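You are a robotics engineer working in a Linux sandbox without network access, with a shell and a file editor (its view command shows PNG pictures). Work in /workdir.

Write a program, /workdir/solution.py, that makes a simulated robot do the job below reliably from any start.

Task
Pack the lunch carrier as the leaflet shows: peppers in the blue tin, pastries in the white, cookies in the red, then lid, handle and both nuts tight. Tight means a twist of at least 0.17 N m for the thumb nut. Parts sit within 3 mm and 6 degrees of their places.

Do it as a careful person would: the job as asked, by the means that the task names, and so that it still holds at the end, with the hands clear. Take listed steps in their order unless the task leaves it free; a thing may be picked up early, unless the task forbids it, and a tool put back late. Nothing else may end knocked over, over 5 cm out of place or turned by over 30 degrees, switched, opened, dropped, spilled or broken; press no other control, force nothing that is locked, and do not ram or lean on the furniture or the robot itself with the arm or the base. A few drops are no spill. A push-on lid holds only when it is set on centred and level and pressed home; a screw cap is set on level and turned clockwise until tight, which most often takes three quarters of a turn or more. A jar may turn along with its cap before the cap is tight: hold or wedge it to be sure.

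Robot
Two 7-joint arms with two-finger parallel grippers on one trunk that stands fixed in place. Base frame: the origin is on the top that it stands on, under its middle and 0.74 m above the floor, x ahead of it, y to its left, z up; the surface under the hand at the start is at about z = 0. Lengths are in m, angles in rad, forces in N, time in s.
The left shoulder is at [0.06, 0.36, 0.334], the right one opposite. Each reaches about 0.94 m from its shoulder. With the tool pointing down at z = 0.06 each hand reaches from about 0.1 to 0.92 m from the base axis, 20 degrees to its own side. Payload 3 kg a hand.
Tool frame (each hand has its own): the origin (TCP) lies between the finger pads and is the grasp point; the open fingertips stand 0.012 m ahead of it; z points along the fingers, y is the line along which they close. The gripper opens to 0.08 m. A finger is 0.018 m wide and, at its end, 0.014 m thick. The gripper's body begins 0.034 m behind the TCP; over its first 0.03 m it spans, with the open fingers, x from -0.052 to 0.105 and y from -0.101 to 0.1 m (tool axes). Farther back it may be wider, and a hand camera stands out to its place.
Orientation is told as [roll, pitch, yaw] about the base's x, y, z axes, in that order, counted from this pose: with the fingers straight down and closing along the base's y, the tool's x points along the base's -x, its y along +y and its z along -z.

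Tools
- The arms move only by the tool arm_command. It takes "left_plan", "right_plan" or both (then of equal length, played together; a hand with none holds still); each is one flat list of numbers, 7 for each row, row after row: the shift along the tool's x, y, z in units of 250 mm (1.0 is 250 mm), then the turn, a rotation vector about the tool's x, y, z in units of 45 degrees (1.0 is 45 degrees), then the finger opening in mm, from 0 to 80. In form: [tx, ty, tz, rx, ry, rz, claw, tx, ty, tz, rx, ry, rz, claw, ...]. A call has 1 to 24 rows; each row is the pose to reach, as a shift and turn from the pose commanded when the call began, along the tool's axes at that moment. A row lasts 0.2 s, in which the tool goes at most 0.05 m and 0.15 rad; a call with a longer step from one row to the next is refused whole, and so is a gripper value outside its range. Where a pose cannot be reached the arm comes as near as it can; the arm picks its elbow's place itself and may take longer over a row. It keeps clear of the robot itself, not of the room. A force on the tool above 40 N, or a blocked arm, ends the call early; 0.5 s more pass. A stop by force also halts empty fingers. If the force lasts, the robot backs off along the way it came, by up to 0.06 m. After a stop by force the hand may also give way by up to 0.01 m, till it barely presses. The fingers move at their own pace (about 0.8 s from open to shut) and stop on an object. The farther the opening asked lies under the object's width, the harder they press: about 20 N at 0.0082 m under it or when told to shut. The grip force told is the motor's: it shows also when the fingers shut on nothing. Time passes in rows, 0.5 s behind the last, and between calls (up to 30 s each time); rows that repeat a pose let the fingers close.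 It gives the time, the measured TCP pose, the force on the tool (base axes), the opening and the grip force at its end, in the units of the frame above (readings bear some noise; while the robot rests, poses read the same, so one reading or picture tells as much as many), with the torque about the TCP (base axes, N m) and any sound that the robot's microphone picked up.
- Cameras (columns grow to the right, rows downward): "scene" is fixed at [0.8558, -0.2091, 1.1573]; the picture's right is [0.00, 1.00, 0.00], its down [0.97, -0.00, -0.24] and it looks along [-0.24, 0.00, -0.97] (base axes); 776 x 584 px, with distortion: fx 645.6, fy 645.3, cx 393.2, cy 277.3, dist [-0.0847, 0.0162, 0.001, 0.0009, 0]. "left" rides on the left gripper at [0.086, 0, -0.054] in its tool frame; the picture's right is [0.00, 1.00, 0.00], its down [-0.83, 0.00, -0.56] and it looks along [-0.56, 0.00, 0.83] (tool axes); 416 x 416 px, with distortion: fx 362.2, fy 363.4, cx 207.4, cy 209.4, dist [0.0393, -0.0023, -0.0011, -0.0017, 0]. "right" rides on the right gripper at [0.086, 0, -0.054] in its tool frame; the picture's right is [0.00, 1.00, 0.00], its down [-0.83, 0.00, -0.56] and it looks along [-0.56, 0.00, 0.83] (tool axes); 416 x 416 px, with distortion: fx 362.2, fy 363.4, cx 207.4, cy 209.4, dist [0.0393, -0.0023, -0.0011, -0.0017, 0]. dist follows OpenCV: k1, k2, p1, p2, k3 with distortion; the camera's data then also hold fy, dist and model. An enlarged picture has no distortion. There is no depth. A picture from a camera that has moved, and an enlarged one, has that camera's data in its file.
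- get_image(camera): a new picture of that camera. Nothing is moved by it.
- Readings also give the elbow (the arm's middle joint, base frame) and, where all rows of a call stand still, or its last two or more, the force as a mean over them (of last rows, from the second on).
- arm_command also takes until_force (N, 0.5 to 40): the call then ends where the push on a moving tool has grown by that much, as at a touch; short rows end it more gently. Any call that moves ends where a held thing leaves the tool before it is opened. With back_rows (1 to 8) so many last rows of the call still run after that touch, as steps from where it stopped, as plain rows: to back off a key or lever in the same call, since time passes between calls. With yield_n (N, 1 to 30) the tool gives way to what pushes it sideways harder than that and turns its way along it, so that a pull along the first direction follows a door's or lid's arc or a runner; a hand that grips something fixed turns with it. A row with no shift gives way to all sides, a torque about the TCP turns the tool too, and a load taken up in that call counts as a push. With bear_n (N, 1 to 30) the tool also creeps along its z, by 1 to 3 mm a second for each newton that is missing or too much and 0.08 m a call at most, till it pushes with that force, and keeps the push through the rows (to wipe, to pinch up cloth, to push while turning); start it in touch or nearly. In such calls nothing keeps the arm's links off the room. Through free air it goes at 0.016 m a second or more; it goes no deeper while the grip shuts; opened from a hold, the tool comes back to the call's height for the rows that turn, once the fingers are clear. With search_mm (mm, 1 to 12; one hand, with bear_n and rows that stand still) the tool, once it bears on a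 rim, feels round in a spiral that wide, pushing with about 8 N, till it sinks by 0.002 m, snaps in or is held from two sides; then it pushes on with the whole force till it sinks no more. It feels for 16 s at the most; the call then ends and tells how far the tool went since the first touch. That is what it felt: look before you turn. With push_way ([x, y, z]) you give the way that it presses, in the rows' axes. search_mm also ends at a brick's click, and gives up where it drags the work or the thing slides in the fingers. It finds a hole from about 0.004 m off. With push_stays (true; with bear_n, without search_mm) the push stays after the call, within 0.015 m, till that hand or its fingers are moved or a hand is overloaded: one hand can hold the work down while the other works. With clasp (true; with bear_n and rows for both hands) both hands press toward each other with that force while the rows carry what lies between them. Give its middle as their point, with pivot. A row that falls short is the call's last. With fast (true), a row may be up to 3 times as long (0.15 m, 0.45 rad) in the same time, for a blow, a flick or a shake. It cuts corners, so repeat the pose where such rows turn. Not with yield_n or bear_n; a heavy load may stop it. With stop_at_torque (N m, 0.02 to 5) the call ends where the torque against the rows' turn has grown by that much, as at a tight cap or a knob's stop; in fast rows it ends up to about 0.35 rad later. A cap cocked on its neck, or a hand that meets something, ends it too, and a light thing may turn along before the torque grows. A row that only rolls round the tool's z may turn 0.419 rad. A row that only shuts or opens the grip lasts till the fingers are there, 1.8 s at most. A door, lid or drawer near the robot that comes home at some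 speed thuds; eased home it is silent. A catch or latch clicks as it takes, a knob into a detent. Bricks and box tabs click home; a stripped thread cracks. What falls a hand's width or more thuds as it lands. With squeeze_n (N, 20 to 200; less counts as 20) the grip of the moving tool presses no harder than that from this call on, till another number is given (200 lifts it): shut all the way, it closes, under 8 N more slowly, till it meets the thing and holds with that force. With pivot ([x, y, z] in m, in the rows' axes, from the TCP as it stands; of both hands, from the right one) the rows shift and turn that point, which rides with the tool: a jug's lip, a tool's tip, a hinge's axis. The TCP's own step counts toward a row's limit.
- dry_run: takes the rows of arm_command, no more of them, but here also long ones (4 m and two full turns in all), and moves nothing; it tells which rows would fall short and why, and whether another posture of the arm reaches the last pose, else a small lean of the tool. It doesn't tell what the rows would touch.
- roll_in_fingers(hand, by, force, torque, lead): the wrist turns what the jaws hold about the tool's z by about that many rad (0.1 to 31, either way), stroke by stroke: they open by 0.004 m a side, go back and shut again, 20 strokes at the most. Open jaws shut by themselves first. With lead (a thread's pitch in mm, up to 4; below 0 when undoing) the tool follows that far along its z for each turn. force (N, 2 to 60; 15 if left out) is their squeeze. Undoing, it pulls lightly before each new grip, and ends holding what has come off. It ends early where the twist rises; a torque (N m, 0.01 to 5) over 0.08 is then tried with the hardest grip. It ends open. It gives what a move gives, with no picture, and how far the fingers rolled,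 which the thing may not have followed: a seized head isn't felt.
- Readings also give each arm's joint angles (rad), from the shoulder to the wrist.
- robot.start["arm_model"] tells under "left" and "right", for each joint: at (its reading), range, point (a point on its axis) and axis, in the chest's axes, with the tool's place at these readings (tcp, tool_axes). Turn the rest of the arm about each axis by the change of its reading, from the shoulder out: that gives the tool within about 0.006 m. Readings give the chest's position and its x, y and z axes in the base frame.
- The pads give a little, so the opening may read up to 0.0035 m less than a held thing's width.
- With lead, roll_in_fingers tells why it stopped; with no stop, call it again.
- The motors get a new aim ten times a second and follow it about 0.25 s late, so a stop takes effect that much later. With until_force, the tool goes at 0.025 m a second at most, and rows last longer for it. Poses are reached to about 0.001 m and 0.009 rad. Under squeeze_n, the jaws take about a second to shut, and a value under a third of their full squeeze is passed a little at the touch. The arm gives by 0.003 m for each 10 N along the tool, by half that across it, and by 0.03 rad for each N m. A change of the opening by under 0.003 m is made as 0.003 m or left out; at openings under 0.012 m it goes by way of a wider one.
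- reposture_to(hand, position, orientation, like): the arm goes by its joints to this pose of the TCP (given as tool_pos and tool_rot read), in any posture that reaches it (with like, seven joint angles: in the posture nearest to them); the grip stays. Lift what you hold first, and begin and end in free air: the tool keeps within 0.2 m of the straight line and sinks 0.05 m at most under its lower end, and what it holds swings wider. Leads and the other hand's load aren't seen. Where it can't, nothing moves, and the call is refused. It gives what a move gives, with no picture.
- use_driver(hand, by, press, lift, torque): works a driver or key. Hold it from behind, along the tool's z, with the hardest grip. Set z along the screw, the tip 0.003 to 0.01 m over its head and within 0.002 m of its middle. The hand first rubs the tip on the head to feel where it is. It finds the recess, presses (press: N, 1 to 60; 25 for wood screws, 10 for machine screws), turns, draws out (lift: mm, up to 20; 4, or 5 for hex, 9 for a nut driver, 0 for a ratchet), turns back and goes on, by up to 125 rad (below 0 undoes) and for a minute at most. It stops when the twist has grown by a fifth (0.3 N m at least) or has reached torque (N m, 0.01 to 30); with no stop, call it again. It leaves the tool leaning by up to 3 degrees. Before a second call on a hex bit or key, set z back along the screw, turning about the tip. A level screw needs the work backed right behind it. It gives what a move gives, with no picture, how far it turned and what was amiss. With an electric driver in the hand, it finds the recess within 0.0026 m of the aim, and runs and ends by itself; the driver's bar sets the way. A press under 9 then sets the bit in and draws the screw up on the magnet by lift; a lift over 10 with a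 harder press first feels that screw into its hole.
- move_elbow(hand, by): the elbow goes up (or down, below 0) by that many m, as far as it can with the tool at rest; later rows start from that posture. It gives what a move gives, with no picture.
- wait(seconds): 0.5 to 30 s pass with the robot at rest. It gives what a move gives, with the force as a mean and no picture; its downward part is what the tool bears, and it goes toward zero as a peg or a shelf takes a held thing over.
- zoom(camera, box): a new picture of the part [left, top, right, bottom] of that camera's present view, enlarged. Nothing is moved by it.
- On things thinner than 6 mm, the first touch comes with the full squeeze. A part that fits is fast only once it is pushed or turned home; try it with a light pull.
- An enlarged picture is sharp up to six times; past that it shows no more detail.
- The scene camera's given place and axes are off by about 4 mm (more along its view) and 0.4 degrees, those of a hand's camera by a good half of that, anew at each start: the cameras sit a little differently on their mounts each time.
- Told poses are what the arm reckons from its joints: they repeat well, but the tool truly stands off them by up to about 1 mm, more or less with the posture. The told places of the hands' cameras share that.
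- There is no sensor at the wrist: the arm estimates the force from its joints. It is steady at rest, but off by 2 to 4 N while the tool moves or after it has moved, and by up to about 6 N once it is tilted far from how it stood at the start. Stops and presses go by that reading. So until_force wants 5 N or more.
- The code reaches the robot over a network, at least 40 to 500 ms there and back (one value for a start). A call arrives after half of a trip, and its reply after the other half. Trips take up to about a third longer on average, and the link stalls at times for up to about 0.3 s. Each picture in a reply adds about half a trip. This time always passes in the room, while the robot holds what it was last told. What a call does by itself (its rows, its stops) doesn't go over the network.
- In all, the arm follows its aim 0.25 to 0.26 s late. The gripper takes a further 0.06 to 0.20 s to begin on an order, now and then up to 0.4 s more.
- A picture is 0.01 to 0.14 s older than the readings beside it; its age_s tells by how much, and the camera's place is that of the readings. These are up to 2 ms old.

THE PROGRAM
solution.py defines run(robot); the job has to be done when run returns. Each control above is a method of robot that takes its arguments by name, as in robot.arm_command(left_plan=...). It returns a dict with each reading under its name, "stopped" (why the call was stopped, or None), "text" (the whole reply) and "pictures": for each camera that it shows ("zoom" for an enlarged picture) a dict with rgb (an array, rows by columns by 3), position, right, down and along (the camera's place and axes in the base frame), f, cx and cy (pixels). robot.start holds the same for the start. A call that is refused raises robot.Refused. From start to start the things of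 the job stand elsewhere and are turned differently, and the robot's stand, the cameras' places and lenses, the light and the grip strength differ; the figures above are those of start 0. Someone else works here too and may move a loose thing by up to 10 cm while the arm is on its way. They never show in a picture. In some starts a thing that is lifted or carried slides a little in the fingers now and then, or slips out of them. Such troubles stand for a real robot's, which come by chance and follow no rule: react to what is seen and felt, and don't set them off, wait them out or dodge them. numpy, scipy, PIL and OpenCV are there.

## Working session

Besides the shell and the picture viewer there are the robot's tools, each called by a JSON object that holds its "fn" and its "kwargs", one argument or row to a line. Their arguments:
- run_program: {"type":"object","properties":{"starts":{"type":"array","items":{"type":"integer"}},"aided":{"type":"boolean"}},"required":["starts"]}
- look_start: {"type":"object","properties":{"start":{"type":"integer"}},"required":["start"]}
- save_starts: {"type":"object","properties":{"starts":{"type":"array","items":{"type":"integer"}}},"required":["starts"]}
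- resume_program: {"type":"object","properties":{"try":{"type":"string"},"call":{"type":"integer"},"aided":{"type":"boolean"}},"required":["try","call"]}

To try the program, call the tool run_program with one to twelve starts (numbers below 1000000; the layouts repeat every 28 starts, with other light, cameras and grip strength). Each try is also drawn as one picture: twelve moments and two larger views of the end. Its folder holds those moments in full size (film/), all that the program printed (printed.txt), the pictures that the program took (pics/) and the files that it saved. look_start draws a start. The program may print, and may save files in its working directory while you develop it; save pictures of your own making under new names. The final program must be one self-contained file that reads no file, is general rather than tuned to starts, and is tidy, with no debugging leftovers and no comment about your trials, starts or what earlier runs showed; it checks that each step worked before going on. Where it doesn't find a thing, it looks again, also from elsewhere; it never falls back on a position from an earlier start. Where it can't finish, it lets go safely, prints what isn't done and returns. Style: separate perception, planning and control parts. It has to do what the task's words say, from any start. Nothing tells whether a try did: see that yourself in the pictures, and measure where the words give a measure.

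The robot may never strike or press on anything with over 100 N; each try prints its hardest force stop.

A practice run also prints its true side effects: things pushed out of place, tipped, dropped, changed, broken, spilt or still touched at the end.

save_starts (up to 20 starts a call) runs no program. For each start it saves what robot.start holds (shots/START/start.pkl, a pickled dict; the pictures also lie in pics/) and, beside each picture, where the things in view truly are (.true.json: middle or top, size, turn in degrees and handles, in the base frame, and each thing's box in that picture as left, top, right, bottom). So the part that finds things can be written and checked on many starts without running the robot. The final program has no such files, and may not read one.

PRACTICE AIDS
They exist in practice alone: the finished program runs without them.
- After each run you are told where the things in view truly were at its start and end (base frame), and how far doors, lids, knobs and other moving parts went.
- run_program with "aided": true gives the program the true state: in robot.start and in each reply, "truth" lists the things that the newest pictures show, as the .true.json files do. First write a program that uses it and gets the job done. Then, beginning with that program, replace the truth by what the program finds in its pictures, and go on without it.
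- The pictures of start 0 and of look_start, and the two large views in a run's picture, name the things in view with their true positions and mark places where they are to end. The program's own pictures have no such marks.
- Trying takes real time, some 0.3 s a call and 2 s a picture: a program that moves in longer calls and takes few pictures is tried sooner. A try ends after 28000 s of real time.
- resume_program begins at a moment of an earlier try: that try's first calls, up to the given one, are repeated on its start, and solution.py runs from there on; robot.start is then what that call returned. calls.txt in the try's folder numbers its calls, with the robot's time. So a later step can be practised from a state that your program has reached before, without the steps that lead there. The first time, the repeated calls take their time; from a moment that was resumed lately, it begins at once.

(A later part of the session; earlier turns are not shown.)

View /workdir/runs/025_start13/film.png

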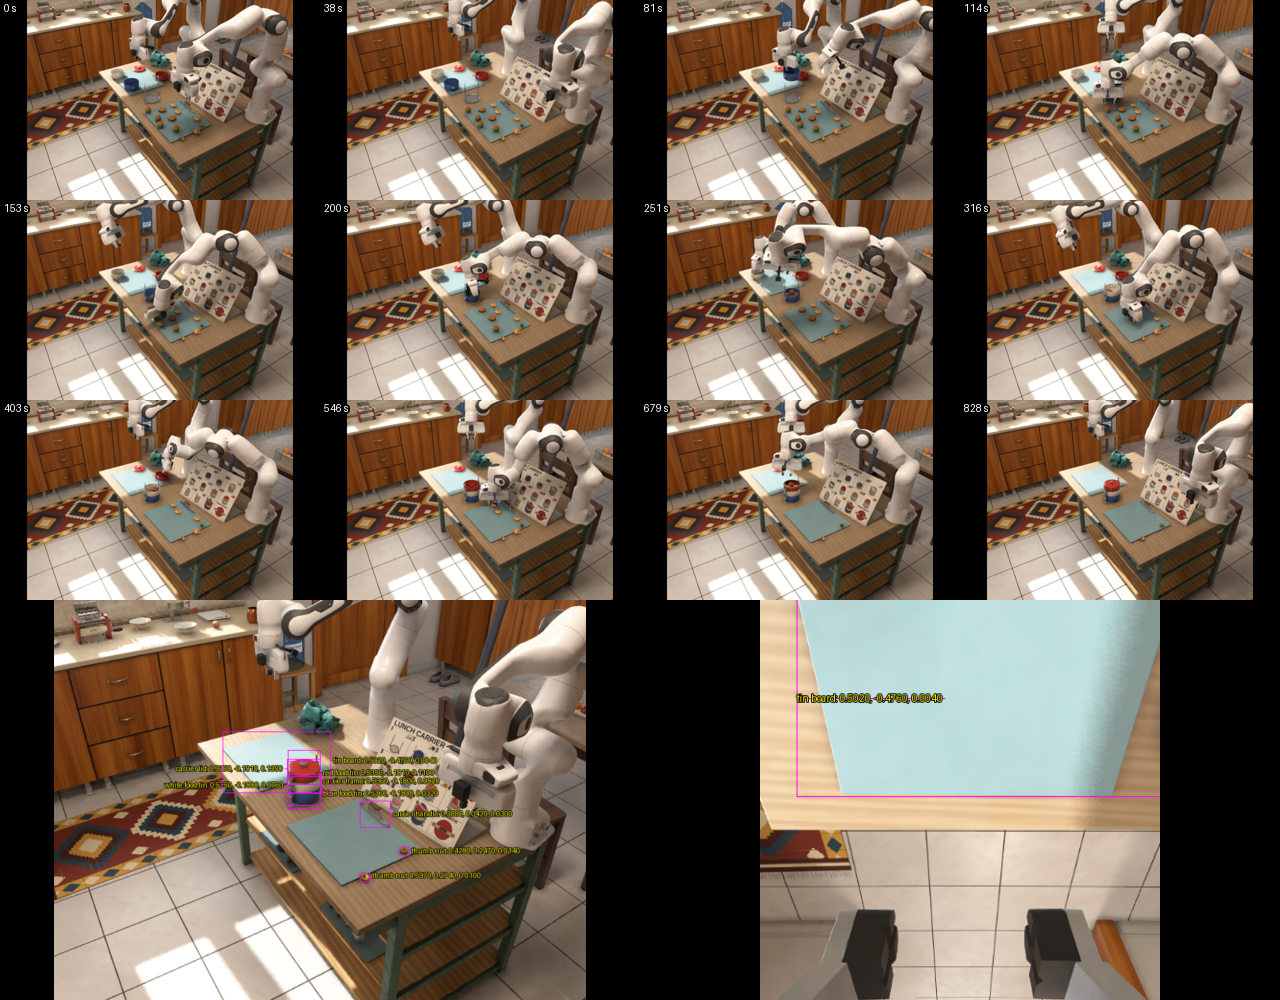

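```bash
cd /workdir && wc -l src/*.py && cat src/a_geometry.py
```

```text
  414 src/a_geometry.py
  216 src/b_fit.py
  294 src/c_find.py
  388 src/d_plan.py
  453 src/e_control.py
  205 src/f_job.py
 1970 total
"""Pack the lunch carrier in the order that its leaflet shows.

The file has five parts: geometry (poses and the shapes of the parts and of the hand), perception
(pictures to poses), planning (poses to grips), control (grips to arm commands) and the job itself.
Lengths are in metres and angles in radians; the tables of shapes are written in millimetres.
"""
import itertools
from dataclasses import dataclass
from functools import cached_property, lru_cache, partial

import cv2
import numpy as np
from scipy.linalg import block_diag
from scipy.spatial import ConvexHull
from scipy.spatial.transform import Rotation

# ======================================================================================================
# Geometry
# ======================================================================================================

MM = 0.001
DEG = np.pi / 180
X, Y, Z = np.eye(3)
DOWN = np.diag([-1.0, 1.0, -1.0])  # the tool's axes with the fingers straight down


def turn(axis, angle=1.0):
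    return Rotation.from_rotvec(np.asarray(axis, float) * angle).as_matrix()


def turn_vector(rotation):
    return Rotation.from_matrix(rotation).as_rotvec()


def unit(vector):
    return vector / np.maximum(np.linalg.norm(vector, axis=-1, keepdims=True), 1e-12)


def wrap(angle, period=2 * np.pi):
    return (angle + period / 2) % period - period / 2


def bearing(vector):
    return float(np.arctan2(vector[1], vector[0]))


def angle_between(a, b):
    return float(np.arccos(np.clip(unit(a) @ unit(b), -1, 1)))


def angle_about(axis, a, b):
    """The angle from direction a to direction b, both across the axis."""
    return float(np.arctan2(axis @ np.cross(a, b), a @ b))


def shortest_turn(a, b):
    """The rotation that takes direction a to direction b."""
    axis = np.cross(a, b)
    return turn(unit(axis) if np.linalg.norm(axis) > 1e-9 else X, angle_between(a, b))


class Pose:
    """A rigid placement: position p and rotation R."""

    def __init__(self, p=(0.0, 0.0, 0.0), R=None):
        self.p = np.array(p, float)
        self.R = np.eye(3) if R is None else np.array(R, float)

    def __matmul__(self, other):
        return Pose(self.p + self.R @ other.p, self.R @ other.R)

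    def __call__(self, points):
        return np.asarray(points) @ self.R.T + self.p

    def inverse(self):
        return Pose(-self.R.T @ self.p, self.R.T)

    def shifted(self, shift):
        return Pose(self.p + shift, self.R)

    def raised(self, height):
        return self.shifted(Z * height)

    def turned(self, rotation):
        return Pose(self.p, rotation @ self.R)

    def spun(self, angle):
        """Turned about its own z."""
        return Pose(self.p, self.R @ turn(Z, angle))

    def toward(self, other, share):
        swing = turn_vector(self.R.T @ other.R)
        return Pose(self.p + share * (other.p - self.p), self.R @ turn(swing, share))

    def gap(self, other):
        """Distance and angle to another pose."""
        return np.linalg.norm(other.p - self.p), np.linalg.norm(turn_vector(self.R.T @ other.R))

    def levelled(self, z):
        """Standing flat at a height."""
        return Pose((*self.p[:2], z), turn(Z, self.yaw))

    @property
    def yaw(self):
        return float(np.arctan2(self.R[1, 0] - self.R[0, 1], self.R[0, 0] + self.R[1, 1]))

    @property
    def tilt(self):
        return angle_between(self.R[:, 2], Z)


def circle(radius, z, x=0.0, count=48):
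    a = np.linspace(0, 2 * np.pi, count, endpoint=False)
    return np.c_[x + radius * np.cos(a), radius * np.sin(a), np.full(count, float(z))] * MM


class Solid:
    """A convex piece. With a floor it is a cup, open at its top: what lies inside is seen through the opening."""

    def __init__(self, points, coarse=None, floor=None, drawn=True, paint=None):
        self.points = np.asarray(points)
        planes = ConvexHull(self.points if coarse is None else coarse).equations
        self.planes = np.unique(planes.round(5), axis=0)
        self.middle = (self.points.min(0) + self.points.max(0)) / 2
        self.radius = np.linalg.norm(self.points - self.middle, axis=1).max()
        self.floor, self.drawn, self.paint = floor, drawn, paint

    def distance(self, points):
        """A lower bound of each point's distance from the piece; negative inside."""
        return (points @ self.planes[:, :3].T + self.planes[:, 3]).max(1)

    @cached_property
    def skin(self):
        """Points all over the surface; of a cup, round the inside of its rim too and not over its opening."""
        spacing = 4 * MM if self.radius < 0.15 else 12 * MM
        spans = [np.linspace(a, b, int((b - a) / spacing) + 2) for a, b in zip(self.points.min(0), self.points.max(0))]
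        grid = np.stack(np.meshgrid(*spans), -1).reshape(-1, 3)
        heights = grid @ self.planes[:, :3].T + self.planes[:, 3]
        depth = heights.max(1, keepdims=True)
        points = (grid - depth * self.planes[heights.argmax(1), :3])[np.abs(depth[:, 0]) < spacing / 2]
        points = np.vstack([points, self.points[::1 + len(self.points) // 100]])
        if self.floor is not None:
            rim = circle(TIN_INSIDE, self.points[:, 2].max() / MM, count=120)
            points = np.vstack([points[np.hypot(points[:, 0], points[:, 1]) > TIN_INSIDE * MM], rim])
        return points

    def hides(self, points, eye, margin):
        """Which points are hidden from the eye by the piece, grown by the margin."""
        rays = unit(eye - points)
        near = np.linalg.norm(np.cross(self.middle - points, rays), axis=1) < self.radius + abs(margin)
        hidden = np.zeros(len(points), bool)
        if near.any():
            height = points[near] @ self.planes[:, :3].T + self.planes[:, 3] - margin
            rate = rays[near] @ self.planes[:, :3].T
            reach = -height / np.where(np.abs(rate) < 1e-9, 1e-9, rate)
            enter = np.where(rate < -1e-9, reach, 0.0).max(1)
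            exits = np.where(rate >= -1e-9, reach, np.inf)
            leave = np.minimum(exits.min(1), np.linalg.norm(eye - points[near], axis=1))
            through = enter < leave
            if self.floor is not None:
                by_the_top = self.planes[exits.argmin(1), 2] > 0.99
                rim = points[near] + rays[near] * leave[:, None]
                in_opening = np.hypot(rim[:, 0], rim[:, 1]) < TIN_INSIDE * MM
                through &= ~(by_the_top & in_opening & (np.hypot(points[near, 0], points[near, 1]) < TIN_OUTSIDE * MM))
            hidden[near] = through
        return hidden


def lathe(profile, x=0.0, **options):
    """A convex solid of revolution from (radius, z) pairs."""
    facets = 32 if max(r for r, _ in profile) > 40 else 16
    return Solid(np.vstack([circle(r, z, x, 64) for r, z in profile]),
                 np.vstack([circle(r, z, x, facets) for r, z in profile]), **options)


def corners(xs, ys, zs):
    return np.array(list(itertools.product(xs, ys, zs)), float) * MM


def ring(radius, z, x=0.0):
    """A round edge as points and their tangents."""
    points = circle(radius, z, x, int(np.clip(radius * 2.5, 16, 72)))
    return points, unit(np.roll(points, -1, 0) - np.roll(points, 1, 0))


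def line(start, end, count):
    start, end = np.array(start) * MM, np.array(end) * MM
    shares = (np.arange(count)[:, None] + 0.5) / count
    return start + shares * (end - start), np.tile(unit(end - start), (count, 1))


@dataclass
class Shape:
    """What a part looks like: convex pieces, whose outlines show, and sharp edges."""
    solids: list
    edges: list
    centre: np.ndarray
    radius: float
    round: bool = True
    foot: float = 0.0  # the radius, in millimetres, of a base that is not drawn

    @cached_property
    def skin(self):
        return np.vstack([solid.skin for solid in self.solids])


ROD_X, ROD_TOP = 70.0, 165.0
TIN_OUTSIDE, TIN_INSIDE, TIN_FOOT, TIN_FLOOR, DIVIDER_TOP = 57.0, 54.6, 6.0, 6.0, 15.0
TIN_HEIGHT = {'blue tin': 56.0, 'white tin': 44.0, 'red tin': 36.0}
LUG_TOP, LUG_BOTTOM = 10.0, 16.0  # below the tin's rim
MAT_TOP = 8.0
SIDES = (-1, 1)


def tin_shape(height, crossed, paint):
    solids = [lathe([(TIN_OUTSIDE, TIN_FOOT), (TIN_OUTSIDE, height - 0.2)], floor=TIN_FLOOR, paint=paint),
              Solid(corners((-1.4, 1.4), (-53, 53), (TIN_FLOOR, DIVIDER_TOP)), drawn=False)]
    if crossed:
        solids.append(Solid(corners((-53, 53), (-1.4, 1.4), (TIN_FLOOR, DIVIDER_TOP)), drawn=False))
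    edges = [ring(TIN_OUTSIDE, height - 0.2)]
    for side in SIDES:
        solids.append(lathe([(9, height - LUG_BOTTOM), (9, height - LUG_TOP)], side * ROD_X))
        edges += [ring(radius, height - LUG_TOP, side * ROD_X) for radius in (3.8, 8.8)]
    return Shape(solids, edges, np.array([0, 0, height - 10]) * MM, 80 * MM, round=False, foot=53)


def frame_shape():
    solids = [lathe([(57, 0), (57, 9.3)], floor=4.3, paint='pale')]
    for side in SIDES:
        solids.append(Solid(corners((side * 56, side * 79.5), (-8.75, 8.75), (0, 4))))
        solids.append(lathe([(3, 8), (3, ROD_TOP - 1.5), (2, ROD_TOP)], side * ROD_X))
    return Shape(solids, [ring(57, 9.3)], np.array([0, 0, 75]) * MM, 115 * MM, round=False)


def lid_shape():
    solids = [lathe([(57, 6.3), (57, 8.3), (40, 12.4), (12, 14.3)], paint='red'),
              lathe([(13, 17.3), (13, 25.8), (12.6, 26.3)], paint='steel')]
    return Shape(solids, [ring(12.8, 26.2)], np.array([0, 0, 12]) * MM, 58 * MM, foot=53)


def handle_shape():
    grip = np.vstack([circle(r, x, count=16) for r, x in ((6, -25.7), (7.75, -13), (7.75, 13), (6, 25.7))])
    solids = [Solid(corners((-63.5, 63.5), (-10, 10), (0, 3.8)), paint='steel'),
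              Solid(grip @ turn(Y, np.pi / 2).T + Z * 36.2 * MM, paint='wood')]
    edges = []
    for side in SIDES:
        solids.append(lathe([(9, 0), (9, 3.8)], side * ROD_X))
        solids.append(lathe([(2, 4), (2, 32)], side * 34))
        edges.append(ring(3.7, 3.8, side * ROD_X))
    return Shape(solids, edges, np.array([0, 0, 14]) * MM, 80 * MM, round=False)


def round_shape(profiles, paints, edges=()):
    solids = [lathe(profile, paint=paint) for profile, paint in zip(profiles, paints)]
    top = max(z for profile in profiles for _, z in profile)
    radius = max(np.hypot(r, z - top / 2) for profile in profiles for r, z in profile)
    return Shape(solids, [ring(r, z) for r, z in edges], Z * top / 2 * MM, radius * MM)


def mat_shape(depth, width):
    solid = Solid(corners((-depth / 2, depth / 2), (-width / 2, width / 2), (0, MAT_TOP)), paint='pale')
    return Shape([solid], [], solid.middle, solid.radius, round=False)


def leaflet_shape():
    """A tent card, with the origin at the middle of its front foot."""
    tent = Solid(np.vstack([corners((0, -226), (-215, 215), (0,)), corners((-113,), (-215, 215), (300,))]),
                 drawn=False, paint='paper')
    edges = [line((0, -215, 0), (0, 215, 0), 60)] + [line((0, 215 * side, 0), (-57, 215 * side, 150), 20) for side in SIDES]
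    return Shape([tent], edges, np.array([-25, 0, 20]) * MM, tent.radius, round=False)


SHAPES = {
    'frame': frame_shape(),
    'lid': lid_shape(),
    'handle': handle_shape(),
    'blue tin': tin_shape(TIN_HEIGHT['blue tin'], True, 'blue'),
    'white tin': tin_shape(TIN_HEIGHT['white tin'], False, 'pale'),
    'red tin': tin_shape(TIN_HEIGHT['red tin'], True, 'red'),
    'pepper': round_shape([[(11, 0), (18.2, 6), (19.6, 27), (15.75, 37)], [(13.6, 37), (12, 40), (4, 41.4)]],
                          ['green', 'red']),
    'pastry': round_shape([[(20.7, 0), (22.8, 2), (24.4, 6), (24.5, 17.5), (23.3, 19.8), (18, 21.2)]], ['baked']),
    'cookie': round_shape([[(14, 0), (17.8, 2.2), (19.85, 4.3), (19.85, 10.7), (16, 16), (6, 19.3)], [(4.5, 19), (4, 21), (1, 22)]],
                          ['baked', None]),
    'nut': round_shape([[(12.3, 0), (12.3, 12)]], ['brass'], [(12.2, 12), (3.2, 12)]),
    'food mat': mat_shape(300, 330),
    'tin mat': mat_shape(300, 370),
    'leaflet': leaflet_shape(),
}
FIXTURES = ('food mat', 'tin mat', 'leaflet')
FALLEN_TILT = {'pepper': 86 * DEG, 'nut': 90 * DEG, 'handle': 94 * DEG}  # how the parts that can fall over come to lie
PARTS = {'blue tin': 1, 'pepper': 4, 'white tin': 1, 'pastry': 2, 'red tin': 1, 'cookie': 4, 'lid': 1, 'handle': 1, 'nut': 2}


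@dataclass(eq=False)
class Body:
    """A part at a pose."""
    kind: str
    pose: Pose
    quality: float = 0.0
    shape: Shape = None

    def __post_init__(self):
        self.shape = self.shape or SHAPES[self.kind]

    @property
    def centre(self):
        return self.pose(self.shape.centre)

    @property
    def skin(self):
        return self.pose(self.shape.skin)

    @property
    def fallen(self):
        return self.pose.tilt > 50 * DEG

    def distance(self, points):
        local = self.pose.inverse()(np.atleast_2d(points))
        return np.min([solid.distance(local) for solid in self.shape.solids], axis=0)

    def at(self, pose):
        return Body(self.kind, pose, self.quality, self.shape)


# The hand in its tool frame: z along the fingers, y along their travel.
FINGER_TIP = 12 * MM
CAMERA_AT = np.array([86, 0, -54]) * MM
CAMERA_TILT = np.arctan2(0.563, 0.8264)
CAMERA = Pose(CAMERA_AT, turn(Y, -CAMERA_TILT) @ turn(Z, np.pi / 2))  # columns: right, down, along
FINGER = [Solid(corners((-9, 9), (0, 14.5), (12, -6))),
          Solid(np.vstack([corners((-9.5, 9.5), (4, 15.5), (-5,)), corners((-10.5, 10.5), (8, 22), (-16,)),
                           corners((-10.5, 10.5), (10, 27.5), (-26, -34))]))]
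CAMERA_HOUSING = Solid(CAMERA(corners((-14, 14), (-14, 14), (-27, -1))))
HAND = [
    Solid(np.vstack([corners((-19, 19), (-102, 102), (-34,)), corners((-21, 21), (-102, 102), (-106,)),
                     corners((-32, 32), (-18, 18), (-92, -106))])),
    Solid(corners((-53, -28), (-17, 17), (-41, -78))),
    Solid(np.vstack([corners((28,), (-6, 6), (-85, -98)), corners((90,), (-6, 6), (-60, -73))])),
    lathe([(45, -106), (45, -165), (52, -190), (52, -290)]),
    Solid(corners((-26, 26), (-102, 102), (-106, -148))),
    CAMERA_HOUSING,
]


def hand_pieces(tool, opening):
    """The hand's convex pieces, each with its pose."""
    places = [tool @ Pose(side * opening / 2 * Y, np.diag([side, side, 1.0])) for side in SIDES]
    return list(itertools.product(FINGER, places)) + [(piece, tool) for piece in HAND]


@lru_cache(maxsize=32)
def hand_skin(opening):
    """Points all over the hand, in its tool frame."""
    return np.vstack([pose(piece.skin) for piece, pose in hand_pieces(Pose(), opening)])


UPPER_ARM, FOREARM, ELBOW_OFFSET = 316 * MM, 384 * MM, 82.5 * MM  # the elbow stands off the axes of both links
WRIST_BACK, WRIST_OFFSET = 207 * MM, 88 * MM  # the forearm's end: behind the TCP, and off the tool's axis
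JOINT_RANGES = np.array([  # the parts that are used: the elbow and the wrist are never stretched out straight
    (-2.83, 2.83), (-1.69, 1.69), (-2.83, 2.83), (0.68, 3.0), (-1.9, 1.9), (0.08, 3.09), (-3.6, 2.03)])
JOINT_EASE = np.array([0.3, 0.3, 0.3, 0.22, 0.3, 0.3, 0.3])  # how far from its ends a joint is at ease
WRIST_MIDDLE = JOINT_RANGES[6].mean()
LINK_BALL = np.vstack([circle(55 * np.sin(a), -55 * np.cos(a), count=24) for a in np.linspace(0.1, np.pi / 2, 6)])


def corner(side, other, opposite):
    """A triangle's angle between two of its sides."""
    return np.arccos(np.clip((side ** 2 + other ** 2 - opposite ** 2) / (2 * side * other), -1, 1))


class Posture:
    """An arm with its tool at a pose and its elbow up. The left arm (sign 1) is the mirror image of the right one."""

    def __init__(self, shoulder, sign, tool):
        axis, back = tool.R[:, 2], tool(-Z * WRIST_BACK)
        upper, lower = np.hypot([UPPER_ARM, FOREARM], ELBOW_OFFSET)
        offset, forearm = np.zeros(3), unit(back - shoulder)
        for share in (1, 1, 0.7, 0.7, 0.7, 0.7):
            offset = unit(offset + share * (unit(forearm - forearm @ axis * axis) - offset))
            span = back - WRIST_OFFSET * offset - shoulder
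            length, ahead = np.linalg.norm(span), unit(span * (1, 1, 0))
            slope = np.arcsin(span[2] / length)
            rise = slope + corner(length, upper, lower) + np.arctan(ELBOW_OFFSET / UPPER_ARM)
            fall = slope - corner(length, lower, upper) - np.arctan(ELBOW_OFFSET / FOREARM)
            forearm = np.cos(fall) * ahead + np.sin(fall) * Z
        self.tool, self.shoulder, self.wrist, self.forearm = tool, shoulder, shoulder + span, forearm
        self.upper_arm = np.cos(rise) * ahead + np.sin(rise) * Z
        self.elbow = shoulder + UPPER_ARM * self.upper_arm + ELBOW_OFFSET * (np.sin(rise) * ahead - np.cos(rise) * Z)
        self.elbow_axis, self.wrist_axis = np.array([-ahead[1], ahead[0], 0]), np.cross(offset, axis)
        self.lag = WRIST_OFFSET * (offset - unit(ahead - ahead @ axis * axis)) * (forearm @ axis > np.cos(0.4))
        twist = sign * angle_about(forearm, self.wrist_axis, self.elbow_axis)
        roll = sign * angle_about(axis, -tool.R[:, 0], offset)
        self.joints = np.array([-sign * bearing(ahead), np.pi / 2 - rise, 0, rise - fall, twist,
                                np.arctan2(forearm @ offset, forearm @ axis), WRIST_MIDDLE + wrap(roll - WRIST_MIDDLE)])

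    @property
    def skin(self):
        """Points on the underside of the links.

        The more the hand leans, the lower they may hang. A nearly straight wrist may also stay on the shoulder's side.
        """
        middles = [self.shoulder + np.outer(np.linspace(0.3, 1, 5) * UPPER_ARM, self.upper_arm),
                   self.elbow + np.outer((-55 * MM, 0, 55 * MM), self.elbow_axis),
                   self.wrist - np.outer(np.linspace(0.1, 1, 7) * FOREARM, self.forearm),
                   self.wrist + np.outer((-32 * MM, 32 * MM), self.wrist_axis),
                   self.wrist + self.lag + np.outer((-32 * MM, 32 * MM), self.elbow_axis)]
        return (np.vstack(middles)[:, None] + LINK_BALL).reshape(-1, 3) - Z * 30 * MM * np.hypot(*self.tool.R[:2, 2])

    @property
    def strain(self):
        """A charge, comparable to seconds, for joints near their ends."""
        slack = np.minimum(self.joints - JOINT_RANGES[:, 0], JOINT_RANGES[:, 1] - self.joints)
        return np.inf if slack.min() < 0 else 30 * np.maximum(0, JOINT_EASE - slack).sum()
```

```bash
cd /workdir && cat src/c_find.py
```

```text
# ======================================================================================================
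# Perception: finding the parts on the table
# ======================================================================================================

PAINTS = {  # ranges of hue, in degrees, and of saturation
    'blue': (195, 265, 0.2, 1), 'red': (-20, 17, 0.4, 1), 'green': (50, 110, 0.35, 1), 'baked': (17, 52, 0.48, 1),
    'brass': (26, 65, 0.33, 1), 'wood': (5, 40, 0.3, 1), 'paper': (-30, 70, 0, 0.33),
    'pale': (-90, 270, 0, 0.33), 'steel': (-90, 270, 0, 0.38),
}
PAINT_SHARE = {'green': 0.45}  # from above, little of a pepper's skin shows round its filling
CELL = 2 * MM
REACH_LOW, REACH_HIGH = np.array([0.1, -0.85]), np.array([0.85, 0.65])  # the part of the table that is searched
OVERHEAD = View({'rgb': np.zeros((700, 700, 3), np.uint8), 'position': 5 * Z, 'right': Y, 'down': X, 'along': -Z,
                 'f': 5000, 'cx': 350, 'cy': 350})


def has_paint(colours, paint):
    low, high, dull, vivid = PAINTS[paint]
    hue, saturation, _ = cv2.split(cv2.cvtColor(colours.astype(np.float32) / 255, cv2.COLOR_RGB2HSV))
    return ((hue - low) % 360 <= high - low) & (dull <= saturation) & (saturation <= vivid)


def paint_match(body, views, scenery=()):
    """From 0 to 1, whether the body's main piece shows in its colour, and some of each smaller one does too."""
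    blinds = blinds_of([body], -0.35 * MM) + blinds_of([other for other in scenery if other is not body])
    match = 1.0
    for number, solid in enumerate(body.shape.solids):
        if not solid.paint:
            continue
        points, hits = body.pose(solid.skin[::len(solid.skin) // 90 + 1]), []
        for view in views:
            if number:
                seen = points[view.sees(points)]
            else:
                inset = points + 0.07 * (body.pose(solid.middle) - points)
                seen = inset[view.sees(inset + unit(view.camera.p - inset) * (0.1 * solid.radius + MM), blinds)]
            if len(seen):
                hits += list(has_paint(sample(view.rgb, view.project(seen)[None]), solid.paint)[0])
        share = np.mean(hits) if hits else 0.5
        match *= 0.65 + 0.35 * min(1, share / 0.08) if number else min(1, share / PAINT_SHARE.get(solid.paint, 0.7))
    return match


def edge_support(body, views, reach=3 * MM):
    """The share of the body's contour that has an edge near it."""
    strengths = [np.zeros(1)]
    for view in views:
        points, normals = contours(view, body)
        if len(points):
            span = max(2.0, reach * view.scale(body.centre))
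            offsets, peaks = edge_peaks(view, view.project(points), normals, span)
            strengths.append((peaks * np.exp(-0.5 * (offsets / span) ** 2)).max(1))
    return np.concatenate(strengths).mean()


class Chart:
    """What some views show in level planes, on one grid."""

    def __init__(self, views):
        self.views = views
        seen = np.vstack([view.on_plane(view.size * [(0, 0), (0, 1), (1, 0), (1, 1)], 0)[:, :2] for view in views])
        low, high = np.maximum(seen.min(0), REACH_LOW), np.minimum(seen.max(0), REACH_HIGH)
        self.grid = np.stack(np.mgrid[low[0]:high[0]:CELL, low[1]:high[1]:CELL], -1)
        self.layers = {}

    def layer(self, z):
        """Each cell's edge, as its strength and twice the angle of its normal, and its colour in each view."""
        z = round(z / (4 * MM)) * 4 * MM
        if z not in self.layers:
            points = np.c_[self.grid.reshape(-1, 2), np.full(self.grid[..., 0].size, z)]
            edges, count, colours = 0j, 0.0, []
            for view in self.views:
                pixels = view.project(points).reshape(self.grid.shape)
                tones, free = sample(view.tones, pixels), sample(view.free_area, pixels) > 0
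                slope = (cv2.Sobel(tones, -1, 0, 1) + 1j * cv2.Sobel(tones, -1, 1, 0)) / 4 / (tones[..., :1] + 50)
                square = (slope ** 2).sum(2)
                edges, count = edges + free * square / (np.abs(square) + 0.11 ** 2), count + free
                colours.append((sample(view.rgb, pixels), free))
            self.layers[z] = (edges / np.maximum(count, 1.3)).astype(np.complex64), colours
        return self.layers[z]

    def response(self, body):
        """How well the outline of a body that stands at the origin matches, for each shift of it."""
        points, normals = contours(OVERHEAD, body)
        height = np.median(points[:, 2])
        level = np.abs(points[:, 2] - height) < 18 * MM
        phases = (normals[level, 1] + 1j * normals[level, 0]) ** 2
        weights = 1 / np.maximum((np.abs(phases[:, None] - phases) < 0.8).mean(1), 0.15)  # rare directions tell most
        cells = np.round(points[level, :2] / CELL).astype(int)
        half = np.abs(cells).max()
        kernel = np.zeros((2 * half + 1,) * 2, np.complex64)
        np.add.at(kernel, tuple((cells + half).T), phases * weights / weights.sum())
        edges = self.layer(height)[0]
        return sum(cv2.filter2D(part(edges), -1, part(kernel), borderType=cv2.BORDER_CONSTANT) for part in (np.real, np.imag))

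    def painted(self, body):
        """The cells round which the body's main colour shows."""
        solid = body.shape.solids[0]
        colours = self.layer(np.median(contours(OVERHEAD, body)[0][:, 2]))[1]
        shown = np.any([has_paint(colour, solid.paint) & free for colour, free in colours], axis=0)
        return cv2.blur(shown.astype(np.float32), (int(1.5 * min(solid.radius, 0.06) / CELL),) * 2) > 0.12

    def spots(self, sketches, count):
        """The places where so many things may be that match a sketch, each with the sketches' order of merit."""
        responses = np.array([self.response(sketch) for sketch in sketches])
        best = responses.max(0)
        peaks = np.argwhere((best == cv2.dilate(best, np.ones((15, 15)))) & (best > 0.1) & self.painted(sketches[0]))
        peaks = sorted(map(tuple, peaks), key=lambda peak: -best[peak])
        return [(np.r_[self.grid[peak], 0], np.argsort(-responses[(slice(None), *peak)]))
                for peak in peaks[:40 if len(sketches) > 1 else 3 * count + 2]
                if best[peak] > 0.5 * best[peaks[:count][-1]]]


def rest_height(body, mats):
    """How far the body must rise to rest on the table and the mats."""
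    points = np.vstack([body.skin, body.pose(circle(body.shape.foot, 0))])
    ground = np.zeros(len(points))
    for mat in mats:
        ground[mat.distance(np.c_[points[:, :2], np.full(len(points), MAT_TOP / 2 * MM)]) < 0] = MAT_TOP * MM
    return (ground - points[:, 2]).max()


def at_rest(body, mats):
    """The body as it would lie at its place: upright things stand flat, or tip over a mat's edge."""
    def dropped(rotation):
        trial = body.at(Pose(body.centre - rotation @ body.shape.centre, rotation))
        return trial.at(trial.pose.raised(rest_height(trial, mats)))

    if body.fallen:
        level = unit(np.cross(Z, body.pose.R[:, 2]))
        return dropped(turn(level, FALLEN_TILT.get(body.kind, np.pi / 2) - body.pose.tilt) @ body.pose.R)
    rested = dropped(shortest_turn(body.pose.R[:, 2], Z) @ body.pose.R)
    for mat in mats:
        local = mat.pose.inverse()(body.centre)
        beyond = np.abs(local[:2]) - mat.shape.solids[0].points.max(0)[:2]
        if 0 < beyond.max() < body.shape.radius:
            edge = np.cross(Z, mat.pose.R[:, beyond.argmax()] * np.sign(local[beyond.argmax()]))
            leaning = [dropped(turn(edge, angle) @ rested.pose.R) for angle in np.arange(0, 40, 1.5) * DEG]
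            rested = min(leaning, key=lambda trial: trial.centre[2])
    return rested


def refit(body, views, mats, scenery=(), reach=6 * MM):
    """The body, fitted to the views as a thing that lies on the table or, with `mats` None, as high and as tilted
    as it is. Its quality covers edges and colours."""
    for span in (reach, 2.5 * MM):
        body = body.at(body.pose) if mats is None else at_rest(body, mats)
        sway = 0.02 if body.pose.tilt < 0.5 * DEG else min(8, 3 * MM / body.shape.radius / DEG)
        fit([body], views, [belief((20, 20, 0.05 + sway / 6), (sway, sway, 20))], span, scenery)
    body.quality *= paint_match(body, views, scenery)
    return body


def attitudes(kind):
    """The ways in which a part may lie on the table."""
    def spun(first, last, step, tipped=np.eye(3)):
        return [turn(Z, yaw * DEG) @ tipped for yaw in np.arange(first, last, step)]

    if kind in FIXTURES:
        return spun(-14, 15, 2)
    if kind == 'pepper':
        return spun(0, 1, 1) + spun(0, 360, 30, turn(Y, FALLEN_TILT[kind]))
    if kind == 'nut':
        return spun(0, 1, 1) + spun(0, 180, 20, turn(Y, FALLEN_TILT[kind]))
    if kind == 'handle':
        return spun(0, 180, 5) + spun(0, 360, 5, turn(X, FALLEN_TILT[kind]))
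    return spun(0, 1, 1) if SHAPES[kind].round else spun(0, 180, 7.5)


def seeing(views, body):
    return [view for view in views if view.sees(body.skin[::25]).mean() > (0.1 if body.kind in FIXTURES else 0.5)]


def candidates(chart, kind, count, mats):
    """Fitted guesses of where things of a kind lie."""
    sketches = [Body(kind, Pose(-rotation @ SHAPES[kind].centre, rotation)) for rotation in attitudes(kind)]
    raised = MAT_TOP / 2 * MM if mats else 0
    sketches = [sketch.at(sketch.pose.raised(rest_height(sketch, []) + raised)) for sketch in sketches]
    oblong = kind in (*FIXTURES, 'handle')
    shortlist = []
    for shift, order in chart.spots(sketches if oblong else sketches[:1], count):
        guesses = [sketches[k].at(sketches[k].pose.shifted(shift)) for k in (order[:2] if oblong else range(len(sketches)))]
        views = seeing(chart.views, guesses[0])
        if views and paint_match(guesses[0], views) > 0.25:
            for guess in guesses:
                guess.quality = edge_support(guess, views) * paint_match(guess, views)
            shortlist.append((sorted(guesses, key=lambda guess: -guess.quality)[:3], views))
    shortlist.sort(key=lambda entry: -entry[0][0].quality)
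    return [max((refit(guess, views, mats) for guess in guesses), key=lambda body: body.quality)
            for guesses, views in shortlist[:count + 3]]


def overlap(a, b):
    return min(a.distance(b.centre)[0], b.distance(a.centre)[0]) < 0 or np.linalg.norm(a.centre - b.centre) < 20 * MM


def find(views, wanted, mats=(), known=()):
    """Bodies for the wanted kinds, each given with its count. Where guesses compete, the better one wins."""
    chart, found = Chart(views), []
    guesses = [(body, count) for kind, count in wanted.items() if count for body in candidates(chart, kind, count, mats)]
    for body, count in sorted(guesses, key=lambda guess: -guess[0].quality):
        free = not any(overlap(body, other) for other in (*known, *found))
        if free and body.quality > PRESENT and sum(other.kind == body.kind for other in found) < count:
            found.append(body)
    return found


def find_again(views, part):
    """A part of the carrier, wherever the carrier has been moved to; None if it is not seen."""
    sketches = [part.at(Pose(Z * part.pose.p[2], rotation)) for rotation in attitudes(part.kind)]
    guesses = []
    for shift, _ in Chart(views).spots(sketches[:1], 1):
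        placed = [sketch.at(sketch.pose.shifted(shift)) for sketch in sketches]
        showing = seeing(views, placed[0])
        if showing:
            guess = max(placed, key=lambda body: edge_support(body, showing))
            for reach in (6 * MM, 2.5 * MM):
                fit([guess], showing, [RESTING], reach)
            guess.quality *= paint_match(guess, showing)
            guesses.append(guess)
    return max((guess for guess in guesses if guess.quality > PRESENT), key=lambda guess: guess.quality, default=None)


def find_lodged(views, kind, place, carrier):
    """A part that has come to rest on the carrier, in or near a place, at any slant; None if there is none."""
    shape, chance = SHAPES[kind], np.random.default_rng(0)
    guesses = [Body(kind, place)]
    for spread in np.repeat((0.1, 0.3, 1.0), (60, 200, 600 if shape.radius < 0.04 else 0)):
        rotation = turn(chance.normal(size=3) * spread * (1.0 if shape.radius < 0.04 else 0.5)) @ place.R
        shift = chance.normal(size=3) * spread * (0.025, 0.025, 0.015)
        guesses.append(Body(kind, Pose(place(shape.centre) + (*shift[:2], abs(shift[2])) - rotation @ shape.centre, rotation)))
    packed = [body for body in carrier if body.kind == kind]
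    scored = [(edge_support(guess, views) * paint_match(guess, views, carrier), guess) for guess in guesses
              if not any(overlap(guess, body) for body in packed)]
    shortlist = guesses[:1] + [guess for _, guess in sorted(scored, key=lambda entry: -entry[0])[:8]]
    for guess in shortlist:
        for reach in (6 * MM, 2.5 * MM):
            fit([guess], views, [LOOSE], reach, carrier)
        guess.quality *= paint_match(guess, views, carrier)
    found = [guess for guess in shortlist if guess.quality > CERTAIN and guess.centre[2] > place(shape.centre)[2] - 5 * MM
             and not any(overlap(guess, body) for body in packed)]
    return max(found, key=lambda guess: guess.quality, default=None)


class Table:
    """What is known of the things on the table. The carrier is its frame, followed by what has been packed."""

    def __init__(self):
        self.fixtures, self.loose, self.carrier = [], [], []

    @property
    def mats(self):
        return [body for body in self.fixtures if 'mat' in body.kind]

    @property
    def frame(self):
        return self.carrier[0]

    @property
    def top(self):
        """The topmost tin of the carrier, or its bare frame."""
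        return [body for body in self.carrier if body is self.frame or body.kind in TIN_HEIGHT][-1]

    def bodies(self, but=None):
        return [body for body in self.fixtures + self.loose + self.carrier if body is not but]

    def lodges(self, body):
        """Whether a loose part rests on the carrier and not on the table."""
        return np.linalg.norm((body.centre - self.frame.centre)[:2]) < TIN_OUTSIDE * MM or body.centre[2] > 70 * MM

    def follow(self, part, pose):
        """Slide and turn the carrier on the table, so that one of its parts comes to the pose."""
        rotation = turn(Z, wrap(pose.yaw - part.pose.yaw, np.pi))
        change = Pose((pose.p - rotation @ part.pose.p) * (1, 1, 0), rotation)
        for body in self.carrier:
            body.pose = change @ body.pose

    def locate_carrier(self, views):
        """Find the carrier, and the mats and the leaflet if they aren't known yet. Returns whether it was found."""
        self.fixtures += find(views, {kind: int(all(body.kind != kind for body in self.fixtures)) for kind in FIXTURES})
        found = find_again(views, self.top if self.carrier else Body('frame', Pose()))
        if found and self.carrier:
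            self.follow(self.top, found.pose)
        elif found:
            self.carrier = [found.at(found.pose.levelled(0))]
        return bool(found)

    def locate_parts(self, views):
        """Find the parts that lie on the table. Returns whether all parts are accounted for."""
        lodged = [body for body in self.loose if self.lodges(body)]
        wanted = {kind: count - sum(body.kind == kind for body in self.carrier + lodged) for kind, count in PARTS.items()}
        self.loose = lodged + find(views, wanted, self.mats, self.carrier + lodged)
        return len(self.loose) - len(lodged) == sum(wanted.values())
```

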